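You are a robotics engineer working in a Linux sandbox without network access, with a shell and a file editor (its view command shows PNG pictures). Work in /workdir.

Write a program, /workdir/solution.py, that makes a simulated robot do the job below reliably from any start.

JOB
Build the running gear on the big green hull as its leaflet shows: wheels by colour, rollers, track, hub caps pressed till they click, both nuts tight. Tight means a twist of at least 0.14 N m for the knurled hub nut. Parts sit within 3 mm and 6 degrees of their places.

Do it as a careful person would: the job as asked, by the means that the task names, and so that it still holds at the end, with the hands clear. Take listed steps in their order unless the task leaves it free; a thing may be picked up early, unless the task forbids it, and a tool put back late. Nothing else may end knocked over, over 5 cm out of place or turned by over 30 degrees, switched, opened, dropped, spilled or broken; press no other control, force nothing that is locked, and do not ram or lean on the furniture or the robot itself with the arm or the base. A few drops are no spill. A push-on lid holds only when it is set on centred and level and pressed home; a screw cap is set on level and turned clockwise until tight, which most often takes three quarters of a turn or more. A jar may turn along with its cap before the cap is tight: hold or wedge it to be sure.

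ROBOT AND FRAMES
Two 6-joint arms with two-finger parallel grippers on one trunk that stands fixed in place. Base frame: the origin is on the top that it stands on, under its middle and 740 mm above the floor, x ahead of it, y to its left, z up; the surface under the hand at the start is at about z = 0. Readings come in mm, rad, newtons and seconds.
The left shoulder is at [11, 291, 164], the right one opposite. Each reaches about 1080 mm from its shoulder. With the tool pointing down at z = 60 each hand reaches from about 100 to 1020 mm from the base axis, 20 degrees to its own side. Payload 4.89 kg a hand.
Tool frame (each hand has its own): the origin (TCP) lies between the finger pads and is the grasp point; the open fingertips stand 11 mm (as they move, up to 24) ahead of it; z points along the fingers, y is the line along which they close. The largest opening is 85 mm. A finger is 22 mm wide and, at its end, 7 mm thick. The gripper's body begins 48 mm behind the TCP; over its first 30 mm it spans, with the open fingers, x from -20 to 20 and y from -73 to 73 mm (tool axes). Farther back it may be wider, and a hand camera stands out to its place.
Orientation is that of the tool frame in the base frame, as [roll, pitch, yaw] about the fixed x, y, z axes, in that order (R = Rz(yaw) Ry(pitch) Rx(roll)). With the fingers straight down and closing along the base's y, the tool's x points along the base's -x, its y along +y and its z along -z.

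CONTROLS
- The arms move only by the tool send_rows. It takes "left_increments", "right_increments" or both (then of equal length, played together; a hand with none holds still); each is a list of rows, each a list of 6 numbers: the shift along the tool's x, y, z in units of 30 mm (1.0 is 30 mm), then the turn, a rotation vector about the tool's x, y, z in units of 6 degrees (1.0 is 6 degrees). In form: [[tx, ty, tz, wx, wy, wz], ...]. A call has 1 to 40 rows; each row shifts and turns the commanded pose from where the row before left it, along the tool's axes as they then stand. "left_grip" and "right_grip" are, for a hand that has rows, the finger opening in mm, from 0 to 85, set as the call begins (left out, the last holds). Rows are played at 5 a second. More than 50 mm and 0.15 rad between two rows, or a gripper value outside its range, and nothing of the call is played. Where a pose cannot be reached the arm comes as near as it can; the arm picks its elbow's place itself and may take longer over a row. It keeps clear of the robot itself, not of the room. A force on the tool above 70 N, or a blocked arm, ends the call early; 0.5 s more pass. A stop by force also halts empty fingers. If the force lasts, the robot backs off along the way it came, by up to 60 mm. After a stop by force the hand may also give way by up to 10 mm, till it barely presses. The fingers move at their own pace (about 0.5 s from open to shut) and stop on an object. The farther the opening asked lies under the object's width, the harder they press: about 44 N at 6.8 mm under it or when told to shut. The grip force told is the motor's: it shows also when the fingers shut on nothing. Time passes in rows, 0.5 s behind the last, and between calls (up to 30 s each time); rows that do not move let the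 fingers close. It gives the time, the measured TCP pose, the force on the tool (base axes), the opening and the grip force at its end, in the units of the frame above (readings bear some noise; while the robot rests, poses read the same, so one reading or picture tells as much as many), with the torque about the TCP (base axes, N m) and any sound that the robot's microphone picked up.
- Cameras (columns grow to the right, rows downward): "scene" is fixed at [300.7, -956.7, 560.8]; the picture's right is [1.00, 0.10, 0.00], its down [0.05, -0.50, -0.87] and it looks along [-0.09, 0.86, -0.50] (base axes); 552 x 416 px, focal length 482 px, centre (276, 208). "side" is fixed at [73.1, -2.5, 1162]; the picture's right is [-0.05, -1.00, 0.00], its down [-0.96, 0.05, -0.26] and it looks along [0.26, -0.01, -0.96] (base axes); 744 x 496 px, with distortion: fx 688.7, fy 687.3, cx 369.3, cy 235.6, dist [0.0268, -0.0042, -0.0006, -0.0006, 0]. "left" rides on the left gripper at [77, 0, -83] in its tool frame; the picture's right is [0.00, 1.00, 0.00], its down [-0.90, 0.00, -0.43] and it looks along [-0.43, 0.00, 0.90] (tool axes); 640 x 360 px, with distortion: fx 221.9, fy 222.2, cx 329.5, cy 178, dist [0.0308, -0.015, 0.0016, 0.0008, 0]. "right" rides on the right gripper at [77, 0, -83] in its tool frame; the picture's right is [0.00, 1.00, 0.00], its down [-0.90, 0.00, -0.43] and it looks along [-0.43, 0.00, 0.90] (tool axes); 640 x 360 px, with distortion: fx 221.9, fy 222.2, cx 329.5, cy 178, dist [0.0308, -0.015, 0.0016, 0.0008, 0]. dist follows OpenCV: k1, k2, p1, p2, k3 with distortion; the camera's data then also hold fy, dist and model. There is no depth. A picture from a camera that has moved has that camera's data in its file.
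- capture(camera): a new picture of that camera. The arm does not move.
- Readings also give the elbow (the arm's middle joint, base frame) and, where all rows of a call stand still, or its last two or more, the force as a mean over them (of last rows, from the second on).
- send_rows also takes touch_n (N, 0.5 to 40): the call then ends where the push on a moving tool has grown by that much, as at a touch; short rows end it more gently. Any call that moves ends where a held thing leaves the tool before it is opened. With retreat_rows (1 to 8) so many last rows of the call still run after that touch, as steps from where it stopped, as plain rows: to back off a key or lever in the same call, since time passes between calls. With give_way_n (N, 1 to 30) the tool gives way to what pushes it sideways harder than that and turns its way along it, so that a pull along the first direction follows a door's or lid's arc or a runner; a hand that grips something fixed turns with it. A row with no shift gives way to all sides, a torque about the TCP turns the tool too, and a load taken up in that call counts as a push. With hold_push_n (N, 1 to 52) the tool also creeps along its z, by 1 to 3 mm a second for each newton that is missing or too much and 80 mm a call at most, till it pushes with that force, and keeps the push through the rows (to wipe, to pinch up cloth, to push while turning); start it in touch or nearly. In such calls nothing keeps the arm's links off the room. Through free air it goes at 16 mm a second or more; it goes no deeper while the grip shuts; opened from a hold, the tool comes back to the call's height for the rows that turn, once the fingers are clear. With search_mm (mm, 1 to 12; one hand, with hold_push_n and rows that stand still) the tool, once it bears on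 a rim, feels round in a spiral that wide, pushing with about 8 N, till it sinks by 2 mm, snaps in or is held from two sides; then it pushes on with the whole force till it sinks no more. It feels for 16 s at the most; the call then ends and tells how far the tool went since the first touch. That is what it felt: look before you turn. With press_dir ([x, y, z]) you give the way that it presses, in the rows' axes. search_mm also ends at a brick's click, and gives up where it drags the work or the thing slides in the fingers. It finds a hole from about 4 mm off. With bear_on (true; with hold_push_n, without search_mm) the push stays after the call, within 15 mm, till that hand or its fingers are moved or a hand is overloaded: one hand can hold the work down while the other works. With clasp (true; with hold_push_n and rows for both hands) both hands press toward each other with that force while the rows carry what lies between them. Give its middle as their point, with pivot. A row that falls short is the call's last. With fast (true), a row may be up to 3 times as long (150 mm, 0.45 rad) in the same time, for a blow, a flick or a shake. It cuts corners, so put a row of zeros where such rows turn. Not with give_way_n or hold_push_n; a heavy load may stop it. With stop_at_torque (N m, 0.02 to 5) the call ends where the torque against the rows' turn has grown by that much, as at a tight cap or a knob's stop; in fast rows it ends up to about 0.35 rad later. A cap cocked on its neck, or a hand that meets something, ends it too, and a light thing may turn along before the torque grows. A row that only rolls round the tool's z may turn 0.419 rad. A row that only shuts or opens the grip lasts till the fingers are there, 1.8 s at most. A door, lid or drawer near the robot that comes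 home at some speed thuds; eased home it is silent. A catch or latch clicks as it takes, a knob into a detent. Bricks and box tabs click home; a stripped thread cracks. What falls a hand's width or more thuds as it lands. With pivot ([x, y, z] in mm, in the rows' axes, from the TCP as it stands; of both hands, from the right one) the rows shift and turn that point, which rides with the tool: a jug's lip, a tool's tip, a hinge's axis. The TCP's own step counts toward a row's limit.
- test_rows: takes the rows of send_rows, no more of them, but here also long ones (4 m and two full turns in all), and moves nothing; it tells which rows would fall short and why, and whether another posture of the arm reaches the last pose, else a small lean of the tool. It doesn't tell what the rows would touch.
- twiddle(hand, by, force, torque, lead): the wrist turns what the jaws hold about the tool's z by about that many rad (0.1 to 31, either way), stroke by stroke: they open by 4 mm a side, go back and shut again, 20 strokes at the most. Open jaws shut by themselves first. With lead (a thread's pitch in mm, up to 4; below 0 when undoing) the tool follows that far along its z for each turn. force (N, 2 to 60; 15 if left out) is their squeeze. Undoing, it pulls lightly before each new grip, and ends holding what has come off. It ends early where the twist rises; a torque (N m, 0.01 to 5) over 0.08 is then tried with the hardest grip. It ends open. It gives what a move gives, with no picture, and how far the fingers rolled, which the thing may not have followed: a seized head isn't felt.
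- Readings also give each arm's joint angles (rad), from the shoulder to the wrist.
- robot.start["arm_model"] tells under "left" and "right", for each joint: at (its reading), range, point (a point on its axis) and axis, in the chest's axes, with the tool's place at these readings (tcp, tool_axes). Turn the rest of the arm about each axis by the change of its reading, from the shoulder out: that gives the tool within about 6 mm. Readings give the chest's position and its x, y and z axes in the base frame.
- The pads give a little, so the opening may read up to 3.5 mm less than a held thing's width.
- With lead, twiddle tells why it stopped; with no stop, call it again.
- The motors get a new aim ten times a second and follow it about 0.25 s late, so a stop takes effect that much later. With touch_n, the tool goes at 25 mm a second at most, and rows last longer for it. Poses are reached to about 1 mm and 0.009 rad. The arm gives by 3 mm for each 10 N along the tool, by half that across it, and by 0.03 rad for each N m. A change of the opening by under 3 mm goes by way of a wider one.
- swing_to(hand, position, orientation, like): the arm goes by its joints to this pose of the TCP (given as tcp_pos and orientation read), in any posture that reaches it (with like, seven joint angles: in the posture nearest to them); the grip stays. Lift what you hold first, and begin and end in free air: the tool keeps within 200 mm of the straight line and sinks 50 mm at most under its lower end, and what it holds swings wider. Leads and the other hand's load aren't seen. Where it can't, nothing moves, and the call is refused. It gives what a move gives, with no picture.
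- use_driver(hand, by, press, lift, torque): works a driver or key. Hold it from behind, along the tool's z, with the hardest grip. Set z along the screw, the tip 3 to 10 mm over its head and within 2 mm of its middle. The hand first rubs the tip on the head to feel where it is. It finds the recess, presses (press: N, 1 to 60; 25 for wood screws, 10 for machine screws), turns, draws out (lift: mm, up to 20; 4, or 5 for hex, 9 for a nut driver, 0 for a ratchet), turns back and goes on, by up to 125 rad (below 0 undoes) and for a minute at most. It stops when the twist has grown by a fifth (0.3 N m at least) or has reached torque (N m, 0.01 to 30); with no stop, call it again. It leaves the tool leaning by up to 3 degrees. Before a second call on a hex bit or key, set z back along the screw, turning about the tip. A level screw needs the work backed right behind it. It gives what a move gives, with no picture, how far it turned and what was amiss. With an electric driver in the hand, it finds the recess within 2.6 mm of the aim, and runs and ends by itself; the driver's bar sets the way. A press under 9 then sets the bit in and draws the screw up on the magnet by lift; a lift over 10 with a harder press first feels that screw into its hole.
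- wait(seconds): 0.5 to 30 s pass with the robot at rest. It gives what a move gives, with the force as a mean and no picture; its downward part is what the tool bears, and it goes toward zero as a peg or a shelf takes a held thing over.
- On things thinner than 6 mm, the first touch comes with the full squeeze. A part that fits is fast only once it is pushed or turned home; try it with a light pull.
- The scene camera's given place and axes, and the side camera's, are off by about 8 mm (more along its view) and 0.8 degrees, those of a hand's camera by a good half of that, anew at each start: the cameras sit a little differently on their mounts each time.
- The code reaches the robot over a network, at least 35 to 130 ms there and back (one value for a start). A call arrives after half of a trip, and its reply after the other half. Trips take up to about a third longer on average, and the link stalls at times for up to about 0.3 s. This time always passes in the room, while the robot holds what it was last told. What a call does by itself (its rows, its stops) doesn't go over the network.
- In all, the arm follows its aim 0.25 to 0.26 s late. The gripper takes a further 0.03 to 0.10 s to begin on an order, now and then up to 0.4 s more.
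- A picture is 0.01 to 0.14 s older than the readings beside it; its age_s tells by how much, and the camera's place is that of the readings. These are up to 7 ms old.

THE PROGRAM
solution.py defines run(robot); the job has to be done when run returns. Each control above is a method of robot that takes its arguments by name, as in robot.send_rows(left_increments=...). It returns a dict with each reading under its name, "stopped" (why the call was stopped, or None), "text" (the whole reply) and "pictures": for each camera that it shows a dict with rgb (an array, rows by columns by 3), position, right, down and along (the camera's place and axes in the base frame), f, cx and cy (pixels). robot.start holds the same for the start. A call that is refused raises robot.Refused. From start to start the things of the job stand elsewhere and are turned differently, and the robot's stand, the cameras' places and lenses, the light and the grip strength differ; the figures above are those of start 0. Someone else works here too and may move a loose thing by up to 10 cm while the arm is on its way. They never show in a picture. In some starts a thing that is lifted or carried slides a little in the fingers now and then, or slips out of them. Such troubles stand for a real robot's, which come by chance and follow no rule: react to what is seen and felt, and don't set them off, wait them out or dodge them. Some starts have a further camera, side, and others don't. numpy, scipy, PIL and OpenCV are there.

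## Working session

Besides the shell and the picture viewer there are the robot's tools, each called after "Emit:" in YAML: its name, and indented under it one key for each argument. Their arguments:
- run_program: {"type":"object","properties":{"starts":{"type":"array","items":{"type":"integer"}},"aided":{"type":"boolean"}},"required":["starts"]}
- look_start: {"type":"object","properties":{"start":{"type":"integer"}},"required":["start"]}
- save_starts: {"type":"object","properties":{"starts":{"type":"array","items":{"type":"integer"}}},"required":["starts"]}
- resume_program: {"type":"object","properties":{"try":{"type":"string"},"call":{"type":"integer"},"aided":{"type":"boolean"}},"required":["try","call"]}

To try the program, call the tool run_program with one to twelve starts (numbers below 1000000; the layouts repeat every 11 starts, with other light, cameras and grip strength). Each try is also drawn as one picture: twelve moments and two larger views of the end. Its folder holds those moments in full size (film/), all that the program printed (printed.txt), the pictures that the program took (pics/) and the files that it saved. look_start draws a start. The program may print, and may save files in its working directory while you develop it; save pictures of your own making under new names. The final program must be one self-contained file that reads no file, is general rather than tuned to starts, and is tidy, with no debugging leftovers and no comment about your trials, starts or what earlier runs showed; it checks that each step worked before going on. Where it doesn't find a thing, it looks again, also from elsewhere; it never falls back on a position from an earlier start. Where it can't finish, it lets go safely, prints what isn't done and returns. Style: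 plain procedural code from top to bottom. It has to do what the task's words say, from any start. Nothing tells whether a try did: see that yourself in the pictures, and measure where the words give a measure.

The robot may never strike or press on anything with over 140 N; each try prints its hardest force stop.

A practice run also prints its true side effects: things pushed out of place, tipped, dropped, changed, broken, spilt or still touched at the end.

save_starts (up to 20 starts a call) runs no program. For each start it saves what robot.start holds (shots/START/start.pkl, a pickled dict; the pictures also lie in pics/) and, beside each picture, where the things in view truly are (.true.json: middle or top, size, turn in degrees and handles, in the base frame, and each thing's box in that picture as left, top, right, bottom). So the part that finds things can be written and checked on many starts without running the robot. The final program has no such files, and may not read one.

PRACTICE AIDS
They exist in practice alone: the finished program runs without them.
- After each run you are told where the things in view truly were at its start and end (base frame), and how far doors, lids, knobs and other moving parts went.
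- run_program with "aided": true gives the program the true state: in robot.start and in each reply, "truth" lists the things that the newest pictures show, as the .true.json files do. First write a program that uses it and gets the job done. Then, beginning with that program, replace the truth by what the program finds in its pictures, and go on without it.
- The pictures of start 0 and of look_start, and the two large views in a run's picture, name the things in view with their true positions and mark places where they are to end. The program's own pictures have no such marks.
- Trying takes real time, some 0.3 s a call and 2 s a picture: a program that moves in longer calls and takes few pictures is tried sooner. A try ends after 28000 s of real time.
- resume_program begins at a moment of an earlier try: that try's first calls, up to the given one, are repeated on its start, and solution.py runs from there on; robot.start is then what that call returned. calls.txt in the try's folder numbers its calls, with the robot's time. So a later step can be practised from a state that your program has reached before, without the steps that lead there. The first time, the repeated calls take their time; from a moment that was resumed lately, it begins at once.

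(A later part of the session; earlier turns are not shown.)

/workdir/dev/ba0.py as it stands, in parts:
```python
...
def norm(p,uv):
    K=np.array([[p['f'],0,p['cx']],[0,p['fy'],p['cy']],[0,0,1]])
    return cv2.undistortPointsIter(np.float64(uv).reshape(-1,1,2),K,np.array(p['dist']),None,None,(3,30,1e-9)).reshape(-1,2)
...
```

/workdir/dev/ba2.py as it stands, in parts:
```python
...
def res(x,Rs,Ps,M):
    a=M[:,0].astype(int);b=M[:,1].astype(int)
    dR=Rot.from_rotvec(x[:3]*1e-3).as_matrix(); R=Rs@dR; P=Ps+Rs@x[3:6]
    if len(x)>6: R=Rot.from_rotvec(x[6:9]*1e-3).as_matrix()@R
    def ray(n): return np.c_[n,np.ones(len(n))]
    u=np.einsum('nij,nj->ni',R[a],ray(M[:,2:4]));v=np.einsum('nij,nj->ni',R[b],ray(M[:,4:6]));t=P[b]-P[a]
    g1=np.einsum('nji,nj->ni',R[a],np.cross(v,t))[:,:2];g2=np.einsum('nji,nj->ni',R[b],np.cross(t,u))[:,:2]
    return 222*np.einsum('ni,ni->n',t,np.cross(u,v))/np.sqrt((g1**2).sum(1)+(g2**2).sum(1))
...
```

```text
truly, at the start (base frame, mm): road wheel middle [340.0, 254.0, 10.0], turned -104.0 degrees; road wheel middle [64.0, 99.0, 10.0], turned -136.0 degrees; road wheel middle [329.0, 338.0, 10.0], turned -105.0 degrees; road wheel middle [400.0, 164.0, 10.0], turned -77.0 degrees; road wheel middle [227.0, 147.0, 10.0], turned -94.0 degrees; road wheel middle [137.0, 162.0, 10.0], turned -31.0 degrees; idler wheel middle [532.0, 153.0, 10.0], turned -79.0 degrees; toothed drive wheel middle [577.0, 224.0, 10.0], turned 53.0 degrees; return roller middle [510.0, -287.0, 10.0], turned -83.0 degrees; return roller middle [435.0, -429.0, 10.0], turned -87.0 degrees; return roller middle [479.0, -374.0, 10.0], turned 7.0 degrees; moulded track middle [191.0, -191.0, 9.0], turned -98.0 degrees; hub cap middle [294.0, -171.0, 6.0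], turned -176.0 degrees; hub cap middle [312.0, -337.0, 6.0], turned 58.0 degrees; hub cap middle [275.0, -415.0, 6.0], turned -108.0 degrees; hub cap middle [318.0, -243.0, 6.0], turned 126.0 degrees
truly, at the end (base frame, mm): road wheel middle [340.0, 254.0, 10.0], turned -104.0 degrees; road wheel middle [64.0, 99.0, 10.0], turned -136.0 degrees; road wheel middle [329.0, 338.0, 10.0], turned -105.0 degrees; road wheel middle [400.0, 164.0, 10.0], turned -77.0 degrees; road wheel middle [227.0, 147.0, 10.0], turned -94.0 degrees; road wheel middle [137.0, 162.0, 10.0], turned -31.0 degrees; idler wheel middle [532.0, 153.0, 10.0], turned -79.0 degrees; toothed drive wheel middle [577.0, 224.0, 10.0], turned 53.0 degrees; return roller middle [510.0, -287.0, 10.0], turned -83.0 degrees; return roller middle [435.0, -429.0, 10.0], turned -87.0 degrees; return roller middle [479.0, -374.0, 10.0], turned 7.0 degrees; moulded track middle [191.0, -191.0, 9.0], turned -98.0 degrees; hub cap middle [294.0, -171.0, 6.0], turned -176.0 degrees; hub cap middle [312.0, -337.0, 6.0], turned 58.0 degrees; hub cap middle [275.0, -415.0, 6.0], turned -108.0 degrees; hub cap middle [318.0, -243.0, 6.0], turned 126.0 degrees
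over 4.8 [ 440. -320.  400.] err [0.8 1.9 0. ] [-1.6  4.5  0.7] F [-0.3, -0.2, 0.2] M [-0.02, -0.03, 0.02] gap 85.3 0.0 None {}
[  0.59 383.   -92.    -1.  ]
centre 10.2 [468. -92. 330.] err [-0.4 -0.8 -1.7] [-1.6  4.5  0.7] F [-0.6, 0.4, -0.1] M [0.0, -0.01, 0.03] gap 85.3 0.1 None {}
[   0.49  383.   -110.      0.  ]
cal 14.0 [413. -50. 270.] err [-0.2  0.5 -0.2] [ 0.4 -1.5  1.4] F [0.0, 0.0, -1.1] M [0.01, 0.01, -0.02] gap 85.3 0.1 None {}
cal 16.4 [ 423. -110.  280.] err [-0.5  0.4 -0.6] [-6.  -2.4 -2.4] F [0.4, -0.9, 0.0] M [0.0, 0.03, -0.01] gap 85.3 0.0 None {}
cal 19.0 [ 423. -110.  270.] err [ 0.4  0.2 -0.9] [-3.7 -2.  -1.6] F [-0.2, -0.1, 1.1] M [-0.03, 0.02, -0.05] gap 85.3 0.1 None {}
cal 21.4 [ 453. -110.  330.] err [-0.8  1.1 -1. ] [ 1.4 -1.7 -0.9] F [-0.1, -0.2, -0.6] M [-0.01, 0.02, 0.0] gap 85.3 0.0 None {}
cal 23.8 [ 423. -110.  270.] err [ 0.2  0.  -0.9] [-1.3 -2.   1.6] F [-0.3, 1.4, -1.0] M [0.06, -0.01, 0.0] gap 85.3 0.1 None {}
cal 26.4 [ 423. -110.  280.] err [ 0.8  0.3 -0.3] [-3.3  2.  -1.5] F [0.1, -0.2, 0.6] M [0.01, -0.01, 0.04] gap 85.3 0.0 None {}
cal 28.8 [ 413. -170.  270.] err [-0.6  0.8  0.7] [-3.4 -4.9 -1.4] F [-0.2, -0.1, -0.9] M [0.01, 0.02, 0.0] gap 85.3 0.1 None {}
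hull 32.2 [ 443. -245.  215.] err [-0.2  0.1  0.2] [-0.6 -0.5  1.7] F [0.0, -0.4, 0.7] M [-0.01, -0.02, 0.01] gap 85.3 0.0 None {}
hull 34.2 [ 443. -110.  215.] err [-1.1 -1.8 -0.4] [-3.5 -0.5  0. ] F [0.2, 0.0, 0.0] M [0.04, -0.02, -0.05] gap 85.3 0.1 None {}
hull 36.3 [443.  25. 215.] err [-0.7 -1.   0.3] [-3.5 -0.5  0. ] F [-0.4, -0.5, -0.6] M [-0.01, 0.03, 0.01] gap 85.3 0.1 None {}
env 38.5 [413. 140. 330.] err [-0.4  2.  -2.2] [-5.3  2.1 -5.5] F [1.6, -0.7, -0.4] M [0.01, -0.02, 0.0] gap 85.3 0.0 None {}
env 40.7 [413. 210. 300.] err [-0.4  0.6 -2.1] [-5.5  1.5 -0.6] F [0.0, -0.3, 0.4] M [0.02, 0.0, 0.04] gap 85.3 0.0 None {}
env 42.7 [283. 190. 300.] err [ 0.3  0.2 -2.1] [-5.5  1.5 -2.6] F [0.6, 0.6, 0.0] M [0.01, 0.01, 0.0] gap 85.3 0.0 None {}
env 45.5 [ 323. -110.  300.] err [1.1 0.  1.5] [-3.4 -4.1  1.8] F [-0.2, -0.5, 0.5] M [0.0, 0.0, 0.01] gap 85.3 0.0 None {}
env 48.5 [ 443. -410.  300.] err [-1.4  0.8  0.5] [-1.6  1.5 -1.3] F [0.2, -0.7, -0.5] M [-0.03, 0.01, -0.02] gap 85.3 0.0 None {}
env 50.4 [ 483. -390.  300.] err [-1.6  0.8  1.7] [-0.4 -3.5 -1.7] F [-0.2, 0.4, 0.1] M [0.0, 0.01, 0.01] gap 85.3 0.0 None {}
leaf 53.0 [ 553. -130.  330.] err [ 0.6  1.1 -0.7] [0.4 1.1 1.7] F [-0.3, 1.3, 0.3] M [-0.02, 0.02, -0.03] gap 85.3 0.1 None {}
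```

```bash
cd /workdir
cat > dev/vis.py <<'EOF'
import numpy as np, cv2
from scipy.optimize import least_squares
from scipy.spatial.transform import Rotation

CAMERA_PLACE = np.array([77., 0, -83])
CAMERA_AXES = Rotation.from_matrix(np.array([[0, -.9028, -.43], [1, 0, 0], [0, -.43, .9028]])).as_matrix()
FINGER_ZONE = np.array([[0, 360], [0, 320], [90, 280], [170, 255], [195, 205], [270, 205], [270, 280], [250, 310], [390, 310], [385, 205], [460, 205], [490, 260], [580, 280], [640, 330], [640, 360]])

def turn(axis, degrees):
    return Rotation.from_euler(axis, degrees, degrees=True).as_matrix()

def make_view(pic, p, R, mount):
    K = np.array([[pic['f'], 0, pic['cx'] - .5], [0, pic.get('fy', pic['f']), pic['cy'] - .5], [0, 0, 1]])
    v = dict(rgb=pic['rgb'], K=K, dist=np.array(pic.get('dist', np.zeros(5)), float), tool=(p, R))
    return mounted(v, mount)

def mounted(v, mount):
    p, R = v['tool']
    return dict(v, P=p + R @ (CAMERA_PLACE + mount[3:]), R=R @ CAMERA_AXES @ Rotation.from_rotvec(mount[:3] / 1000).as_matrix())

def project(v, pts):
    q = (np.asarray(pts, float) - v['P']) @ v['R']
    z = np.maximum(q[..., 2], 1e-6)
    x, y = q[..., 0] / z, q[..., 1] / z
    r = np.minimum(x * x + y * y, 3.5)
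    k1, k2, p1, p2 = v['dist'][:4]
    s = 1 + k1 * r + k2 * r * r
    out = np.stack([x * s + 2 * p1 * x * y + p2 * (r + 2 * x * x), y * s + p1 * (r + 2 * y * y) + 2 * p2 * x * y], -1)
    out[x * x + y * y > 3.5] = -9
    return out * np.diag(v['K'])[:2] + v['K'][:2, 2]

def sight(v, uv):
    n = cv2.undistortPointsIter(np.float64(uv).reshape(-1, 1, 2), v['K'], v['dist'], None, None, (3, 30, 1e-8)).reshape(-1, 2)
    return np.c_[n, np.ones(len(n))]

def on_plane(v, uv, z):
    d = sight(v, uv) @ v['R'].T
    return v['P'] + d * ((z - v['P'][2]) / d[:, 2])[:, None]

def sample(image, uv):
    uv = np.float32(uv)
    return cv2.remap(image, uv[..., 0], uv[..., 1], cv2.INTER_LINEAR)

def calibrate(views):
    mask = np.full(views[0]['rgb'].shape[:2], 255, np.uint8)
    cv2.fillPoly(mask, [FINGER_ZONE], 0)
    sift = cv2.SIFT_create(1500, contrastThreshold=.012, enable_precise_upscale=True)
    feats = []
    for v in views:
        keys, desc = sift.detectAndCompute(cv2.cvtColor(v['rgb'], cv2.COLOR_RGB2GRAY), mask)
        feats.append((sight(v, [k.pt for k in keys]), np.sqrt(desc / desc.sum(1, keepdims=True))))
    pairs = []
    for a in range(len(views)):
        for b in range(a):
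            like = feats[a][1] @ feats[b][1].T
            j = like.argmax(1)
            second, first = (1.000001 - np.partition(like, -2, axis=1)[:, -2:]).T
            for i in np.nonzero((like.argmax(0)[j] == np.arange(len(j))) & (first < .64 * second))[0]:
                pairs.append([a, b, *feats[a][0][i], *feats[b][0][j[i]]])
    pairs = np.array(pairs)

    def epipolar(mount, pairs):
        placed = [mounted(v, mount) for v in views]
        P, R = np.array([v['P'] for v in placed]), np.array([v['R'] for v in placed])
        a, b = pairs[:, :2].T.astype(int)
        u, w = np.einsum('nij,nj->ni', R[a], pairs[:, 2:5]), np.einsum('nij,nj->ni', R[b], pairs[:, 5:8])
        base = P[b] - P[a]
        ga, gb = np.einsum('nji,nj->ni', R[a], np.cross(w, base)), np.einsum('nji,nj->ni', R[b], np.cross(base, u))
        return views[0]['K'][0, 0] * (base * np.cross(u, w)).sum(1) / np.sqrt((ga[:, :2] ** 2 + gb[:, :2] ** 2).sum(1))

    mount = np.zeros(6)
    for scale in (4, 1.5, .6, .3):
        pairs = pairs[abs(epipolar(mount, pairs)) < 5 * scale]
        s = least_squares(epipolar, mount, args=(pairs,), loss='cauchy', f_scale=scale)
        mount = s.x
    return mount, int((abs(s.fun) < .5).sum()), np.sqrt(np.diag(np.linalg.inv(s.jac.T @ s.jac))) * .3

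def edge_points(v, pts, along, reach, sign):
    """Look across each model edge for the picture's edge; sign +1: brighter to the right of 'along'... 0: either."""
    uv = project(v, pts)
    t = project(v, pts + .1 * along) - uv
    t /= np.linalg.norm(t, axis=1, keepdims=True) + 1e-12
    n = np.c_[-t[:, 1], t[:, 0]]
    steps = np.arange(-reach - 1, reach + 1.01, .25)
    if 'soft' not in v:
        v['soft'] = cv2.GaussianBlur(np.sqrt(v['rgb'].astype(np.float32)), (0, 0), .6)
    grid = uv[:, None] + steps[None, :, None] * n[:, None]
    prof = sum(sample(v['soft'], grid + k * t[:, None]) for k in (-1, 0, 1)) / 3
    slope = prof[:, 4:] - prof[:, :-4]
    g = np.linalg.norm(slope, axis=2)
    g *= (slope.sum(2) * np.reshape(sign, (-1, 1)) >= 0)
    s = steps[2:-2]
    peak = (g[:, 1:-1] >= g[:, :-2]) & (g[:, 1:-1] >= g[:, 2:])
    k = (g[:, 1:-1] * peak / (1 + (s[1:-1] / reach) ** 2)).argmax(1) + 1
    rows = np.arange(len(k))
    near = np.clip(k[:, None] + np.arange(-4, 5), 0, len(s) - 1)
    top = g[rows, k]
    w = np.maximum(g[rows[:, None], near] - .6 * top[:, None], 1e-9)
    shift = (w * s[near]).sum(1) / w.sum(1)
    h, wd = v['rgb'].shape[:2]
    ok = peak[rows, k - 1] & (uv.min(1) > reach + 2) & (uv[:, 0] < wd - reach - 3) & (uv[:, 1] < h - reach - 3)
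    return uv + shift[:, None] * n, n, np.where(ok, top, 0)
EOF
cat > dev/t2.py <<'EOF'
import sys,pickle,time; sys.path.insert(0,'dev')
from vis import *
np.set_printoptions(precision=2,suppress=True,linewidth=150)
def load(path,h='right'):
    L=pickle.load(open(path+'/log.pkl','rb'))
    return [dict(make_view(l['pic'],np.array(l['r'][h+'_tcp_pos']),Rotation.from_euler('xyz',l['r'][h+'_orientation']).as_matrix(),np.zeros(6)),tag=l['tag']) for l in L]
if __name__=='__main__':
  out={}
  for i in range(11):
    V=load('runs/005_start%d'%i)
    t=time.time();m,n,sd=calibrate(V[1:9]);t=time.time()-t
    m2,n2,sd2=calibrate(V)
    print(i,m,n,sd,'| all-8',m2-m,n2,round(t,1))
    out[i]=m2
  pickle.dump(out,open('dev/mounts.pkl','wb'))
EOF
python3 dev/t2.py
```

```text
0 [-4.91 -2.13 -2.11  0.36  2.32  3.19] 995 [0.42 0.51 0.34 0.17 0.16 0.15] | all-8 [ 0.66 -1.07  0.46 -0.18  0.31  0.26] 2937 1.7
1 [ 5.58 -5.38  1.09  1.31  4.53 -2.09] 1636 [0.32 0.37 0.28 0.14 0.12 0.12] | all-8 [ 0.46  0.12  0.18 -0.23 -0.08 -0.2 ] 4638 2.2
2 [-6.96 -9.61 -0.61  3.64 -0.39 -5.69] 1099 [0.37 0.24 0.38 0.13 0.07 0.13] | all-8 [ 0.17  2.73  0.99 -0.25 -0.88  0.01] 3364 1.5
3 [-2.1  -3.72 -0.88  0.07  0.52 -4.18] 1535 [0.32 0.12 0.27 0.13 0.02 0.11] | all-8 [ 0.7   2.54  0.5  -0.35 -0.81  0.37] 4336 1.7
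4 [ 1.03  0.27 -3.07  2.06 -0.38 -7.58] 1400 [0.32 0.28 0.32 0.14 0.09 0.13] | all-8 [-0.07 -1.01 -0.68  0.12  0.33  0.07] 3989 1.8
5 [ 2.37  4.33 -1.15 -4.29 -3.89  0.74] 1097 [0.35 0.57 0.33 0.15 0.18 0.14] | all-8 [-0.4   0.31  0.07  0.01 -0.07 -0.03] 3134 1.7
6 [ 6.05  6.65 -4.25 -4.95 -3.77 11.04] 1539 [0.35 0.46 0.26 0.13 0.14 0.11] | all-8 [ 1.65 -0.46  1.   -0.65  0.14 -0.11] 4043 2.0
7 [ 2.44 -1.47  3.61 -2.43  1.87  9.13] 1236 [0.37 0.33 0.3  0.14 0.1  0.12] | all-8 [ 0.19 -1.77  0.6   0.01  0.52 -0.32] 3275 1.7
8 [-2.65  2.8   3.29  2.04  3.77  6.2 ] 1492 [0.38 0.48 0.3  0.16 0.15 0.12] | all-8 [ 0.8  -0.62  0.22 -0.06  0.21 -0.16] 4155 1.6
9 [ 8.32 -0.2   9.83 -4.96 -0.39 -1.83] 1485 [0.33 0.44 0.31 0.14 0.14 0.13] | all-8 [ 0.21  1.7  -0.85  0.03 -0.54 -0.16] 4240 1.7
10 [ 0.7   1.7   0.92 -1.59 -4.38  6.7 ] 1454 [0.33 0.5  0.28 0.13 0.16 0.12] | all-8 [-0.97 -0.2   0.34  0.39  0.04  0.04] 3852 1.6
```

```bash
cd /workdir; python3 - <<'EOF'
import re
s=open('dev/vis.py').read()
s=s.replace("""        for b in range(a):
""","""        for b in range(a):
            if np.linalg.norm(views[a]['P'] - views[b]['P']) < 60:
                continue
""")
s+='''
def fit_edges(views, outline, x, reaches, extra=None):
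    """outline(x, view) -> points, tangents, signs, in use.  Returns x, the share of edges met."""
    x = np.array(x, float)
    for reach in reaches:
        seen = []
        for v in views:
            w, pts, along, sign, use = outline(x, v)
            uv, n, strength = edge_points(w, pts, along, reach, sign)
            seen.append((uv, n, np.minimum(strength / .8, 1) * use, use))
        def residual(x):
            out = []
            for v, (uv, n, weight, _) in zip(views, seen):
                w, pts = outline(x, v)[:2]
                e = ((project(w, pts) - uv) * n).sum(1) / (.15 * reach + .1)
                out.append(np.sqrt(weight) * e / (1 + e * e) ** .35)
            return np.concatenate(out + ([extra(x)] if extra else []))
        s = least_squares(residual, x, x_scale='jac', diff_step=None, max_nfev=12)
        x = s.x
    return x, s, seen

def ring(centre, radius, angles, axes=np.eye(3)):
    c, s = np.cos(angles)[:, None], np.sin(angles)[:, None]
    return centre + radius * (c * axes[:, 0] + s * axes[:, 1]), c * axes[:, 1] - s * axes[:, 0]

def line(a, b, n):
    a, b = np.array(a, float), np.array(b, float)
    return a + (b - a) * ((np.arange(n) + .5) / n)[:, None], np.tile((b - a) / np.linalg.norm(b - a), (n, 1))
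'''
open('dev/vis.py','w').write(s)
EOF
cat > dev/t3.py <<'EOF'
import sys,pickle,time; sys.path.insert(0,'dev')
from t2 import *
from multiprocessing import Pool
Y={0:-115,1:-518,2:-65,3:-215,4:-212,5:-113,6:-110,7:-113,8:-518,9:-515,10:-110}
names='x y yaw ztop far pitch endx endy rollx rolly rpin rcol zcol ly ry'.split()
def outline(x,v):
    hx,hy,yaw,ztop,far,pitch,endx,endy,rollx,rolly,rpin,rcol,zcol,ly,ry=x
    R=turn('z',yaw);o=np.array([hx,hy,0]);cam=(v['P']-o)@R
    parts=[line([far,-180,ztop],[far,180,ztop],40),line([far-2,ly+.2,ztop],[27,ly+1.8,ztop],6),line([27,-ry+1.2,ztop],[far-2,-ry,ztop],6)]
    pins=[(0,pitch*k,176,1) for k in np.arange(-2.5,3)]+[(endx,endy*k,168,1) for k in (-1,1)]+[(rollx,rolly*k,162,0) for k in (-1,0,1)]
    for px,py,top,col in pins:
        d=np.array([px,py,0])-cam;a=np.arctan2(d[1],d[0]);n=np.array([-np.sin(a),np.cos(a),0])*rpin
        parts+=[line(n*k+[px,py,154],n*k+[px,py,top],6) for k in (-1,1)]
        if col: parts.append(ring([px,py,zcol],rcol,a+np.radians([-100,-80,-60,-40,40,60,80,100])))
    pts=np.vstack([p[0] for p in parts])@R.T+o;al=np.vstack([p[1] for p in parts])@R.T
    uv=project(v,pts);use=np.array([cv2.pointPolygonTest(FINGER_ZONE,tuple(map(float,u)),False)<0 for u in uv]) if 'use' not in v else v['use']
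    v['use']=use
    return v,pts,al,0,use
def job(i):
    V=load('runs/005_start%d'%i);m,n,sd=calibrate(V)
    W=[mounted(v,m) for v in V[1:12]]
    x0=np.array([383,Y[i],0,148,48,51,22,174,30.5,102,3,9,150,185,188.5])
    x=fit_edges(W,lambda x,v:outline(np.r_[x,x0[3:]],v),x0[:3],(6,3))[0]
    x,s,seen=fit_edges(W,outline,np.r_[x,x0[3:]],(2,1.5,1.5))
    if i==0:
        im=[]
        for k in (0,1,8,9):
            a=cv2.resize(W[k]['rgb'][:220,:,::-1],None,fx=3,fy=3,interpolation=2)
            for u in project(W[k],outline(x,W[k])[1]): cv2.circle(a,tuple(np.int32((u+.5)*3-.5+.5)),1,(0,0,255),-1)
            im.append(a)
        cv2.imwrite('v/a.png',np.vstack(im))
    return x,m
if __name__=='__main__':
    print(names);r=Pool(2).map(job,range(11));X=np.array([a[0] for a in r]);print(X);print(X.mean(0),X.std(0))
    pickle.dump(r,open('dev/mounts.pkl','wb'))
EOF
time OMP_NUM_THREADS=1 OPENBLAS_NUM_THREADS=1 python3 dev/t3.py
```

```text
['x', 'y', 'yaw', 'ztop', 'far', 'pitch', 'endx', 'endy', 'rollx', 'rolly', 'rpin', 'rcol', 'zcol', 'ly', 'ry']
[[ 383.02 -115.13   -0.03  147.24   48.84   51.22   22.03  173.49   31.21  102.07    2.93    9.11  151.07  185.82  189.69]
 [ 383.07 -515.07   -0.04  147.27   48.72   51.21   22.02  173.73   30.68  100.8     2.99    9.07  151.02  185.77  189.41]
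 [ 383.16  -64.78   -0.05  147.54   48.9    51.18   22.04  173.46   30.85  101.96    2.96    9.14  151.39  185.52  189.75]
 [ 382.99 -214.87    0.    147.48   48.79   51.12   22.12  173.34   30.99  102.21    2.96    9.19  151.09  185.73  189.47]
 [ 382.8  -214.87    0.02  147.45   48.89   51.13   22.08  173.44   30.9   101.99    2.96    9.11  151.33  185.8   189.54]
 [ 383.07 -115.16    0.    147.     48.95   51.2    22.08  173.49   31.    102.09    2.96    9.12  150.94  185.84  189.83]
 [ 382.76 -114.99    0.01  146.79   48.86   51.21   22.25  173.71   31.24  101.94    2.86    9.08  150.52  185.91  189.77]
 [ 383.11 -115.02   -0.03  146.74   48.84   51.16   22.09  173.59   30.9   101.64    2.96    9.09  150.58  185.72  189.84]
 [ 382.68 -515.2    -0.04  146.78   48.87   51.18   22.11  173.64   31.39  100.88    3.      9.14  150.46  185.94  189.53]
 [ 382.85 -514.69   -0.01  147.06   48.88   51.21   22.09  173.61   30.83  102.49    2.93    9.15  150.86  185.82  189.58]
 [ 382.84 -115.01   -0.02  146.89   48.97   51.3    22.25  173.7    30.97  102.18    2.98    9.18  150.89  186.12  190.02]]
[ 382.94 -237.71   -0.02  147.11   48.86   51.19   22.1   173.56   31.    101.84    2.95    9.12  150.92  185.82  189.68] [  0.15 174.98   0.02   0.29   0.06   0.05   0.07   0.12   0.2    0.51   0.04   0.04   0.29   0.14   0.18]
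real	2m17.771s
user	4m12.063s
sys	0m2.051s
```

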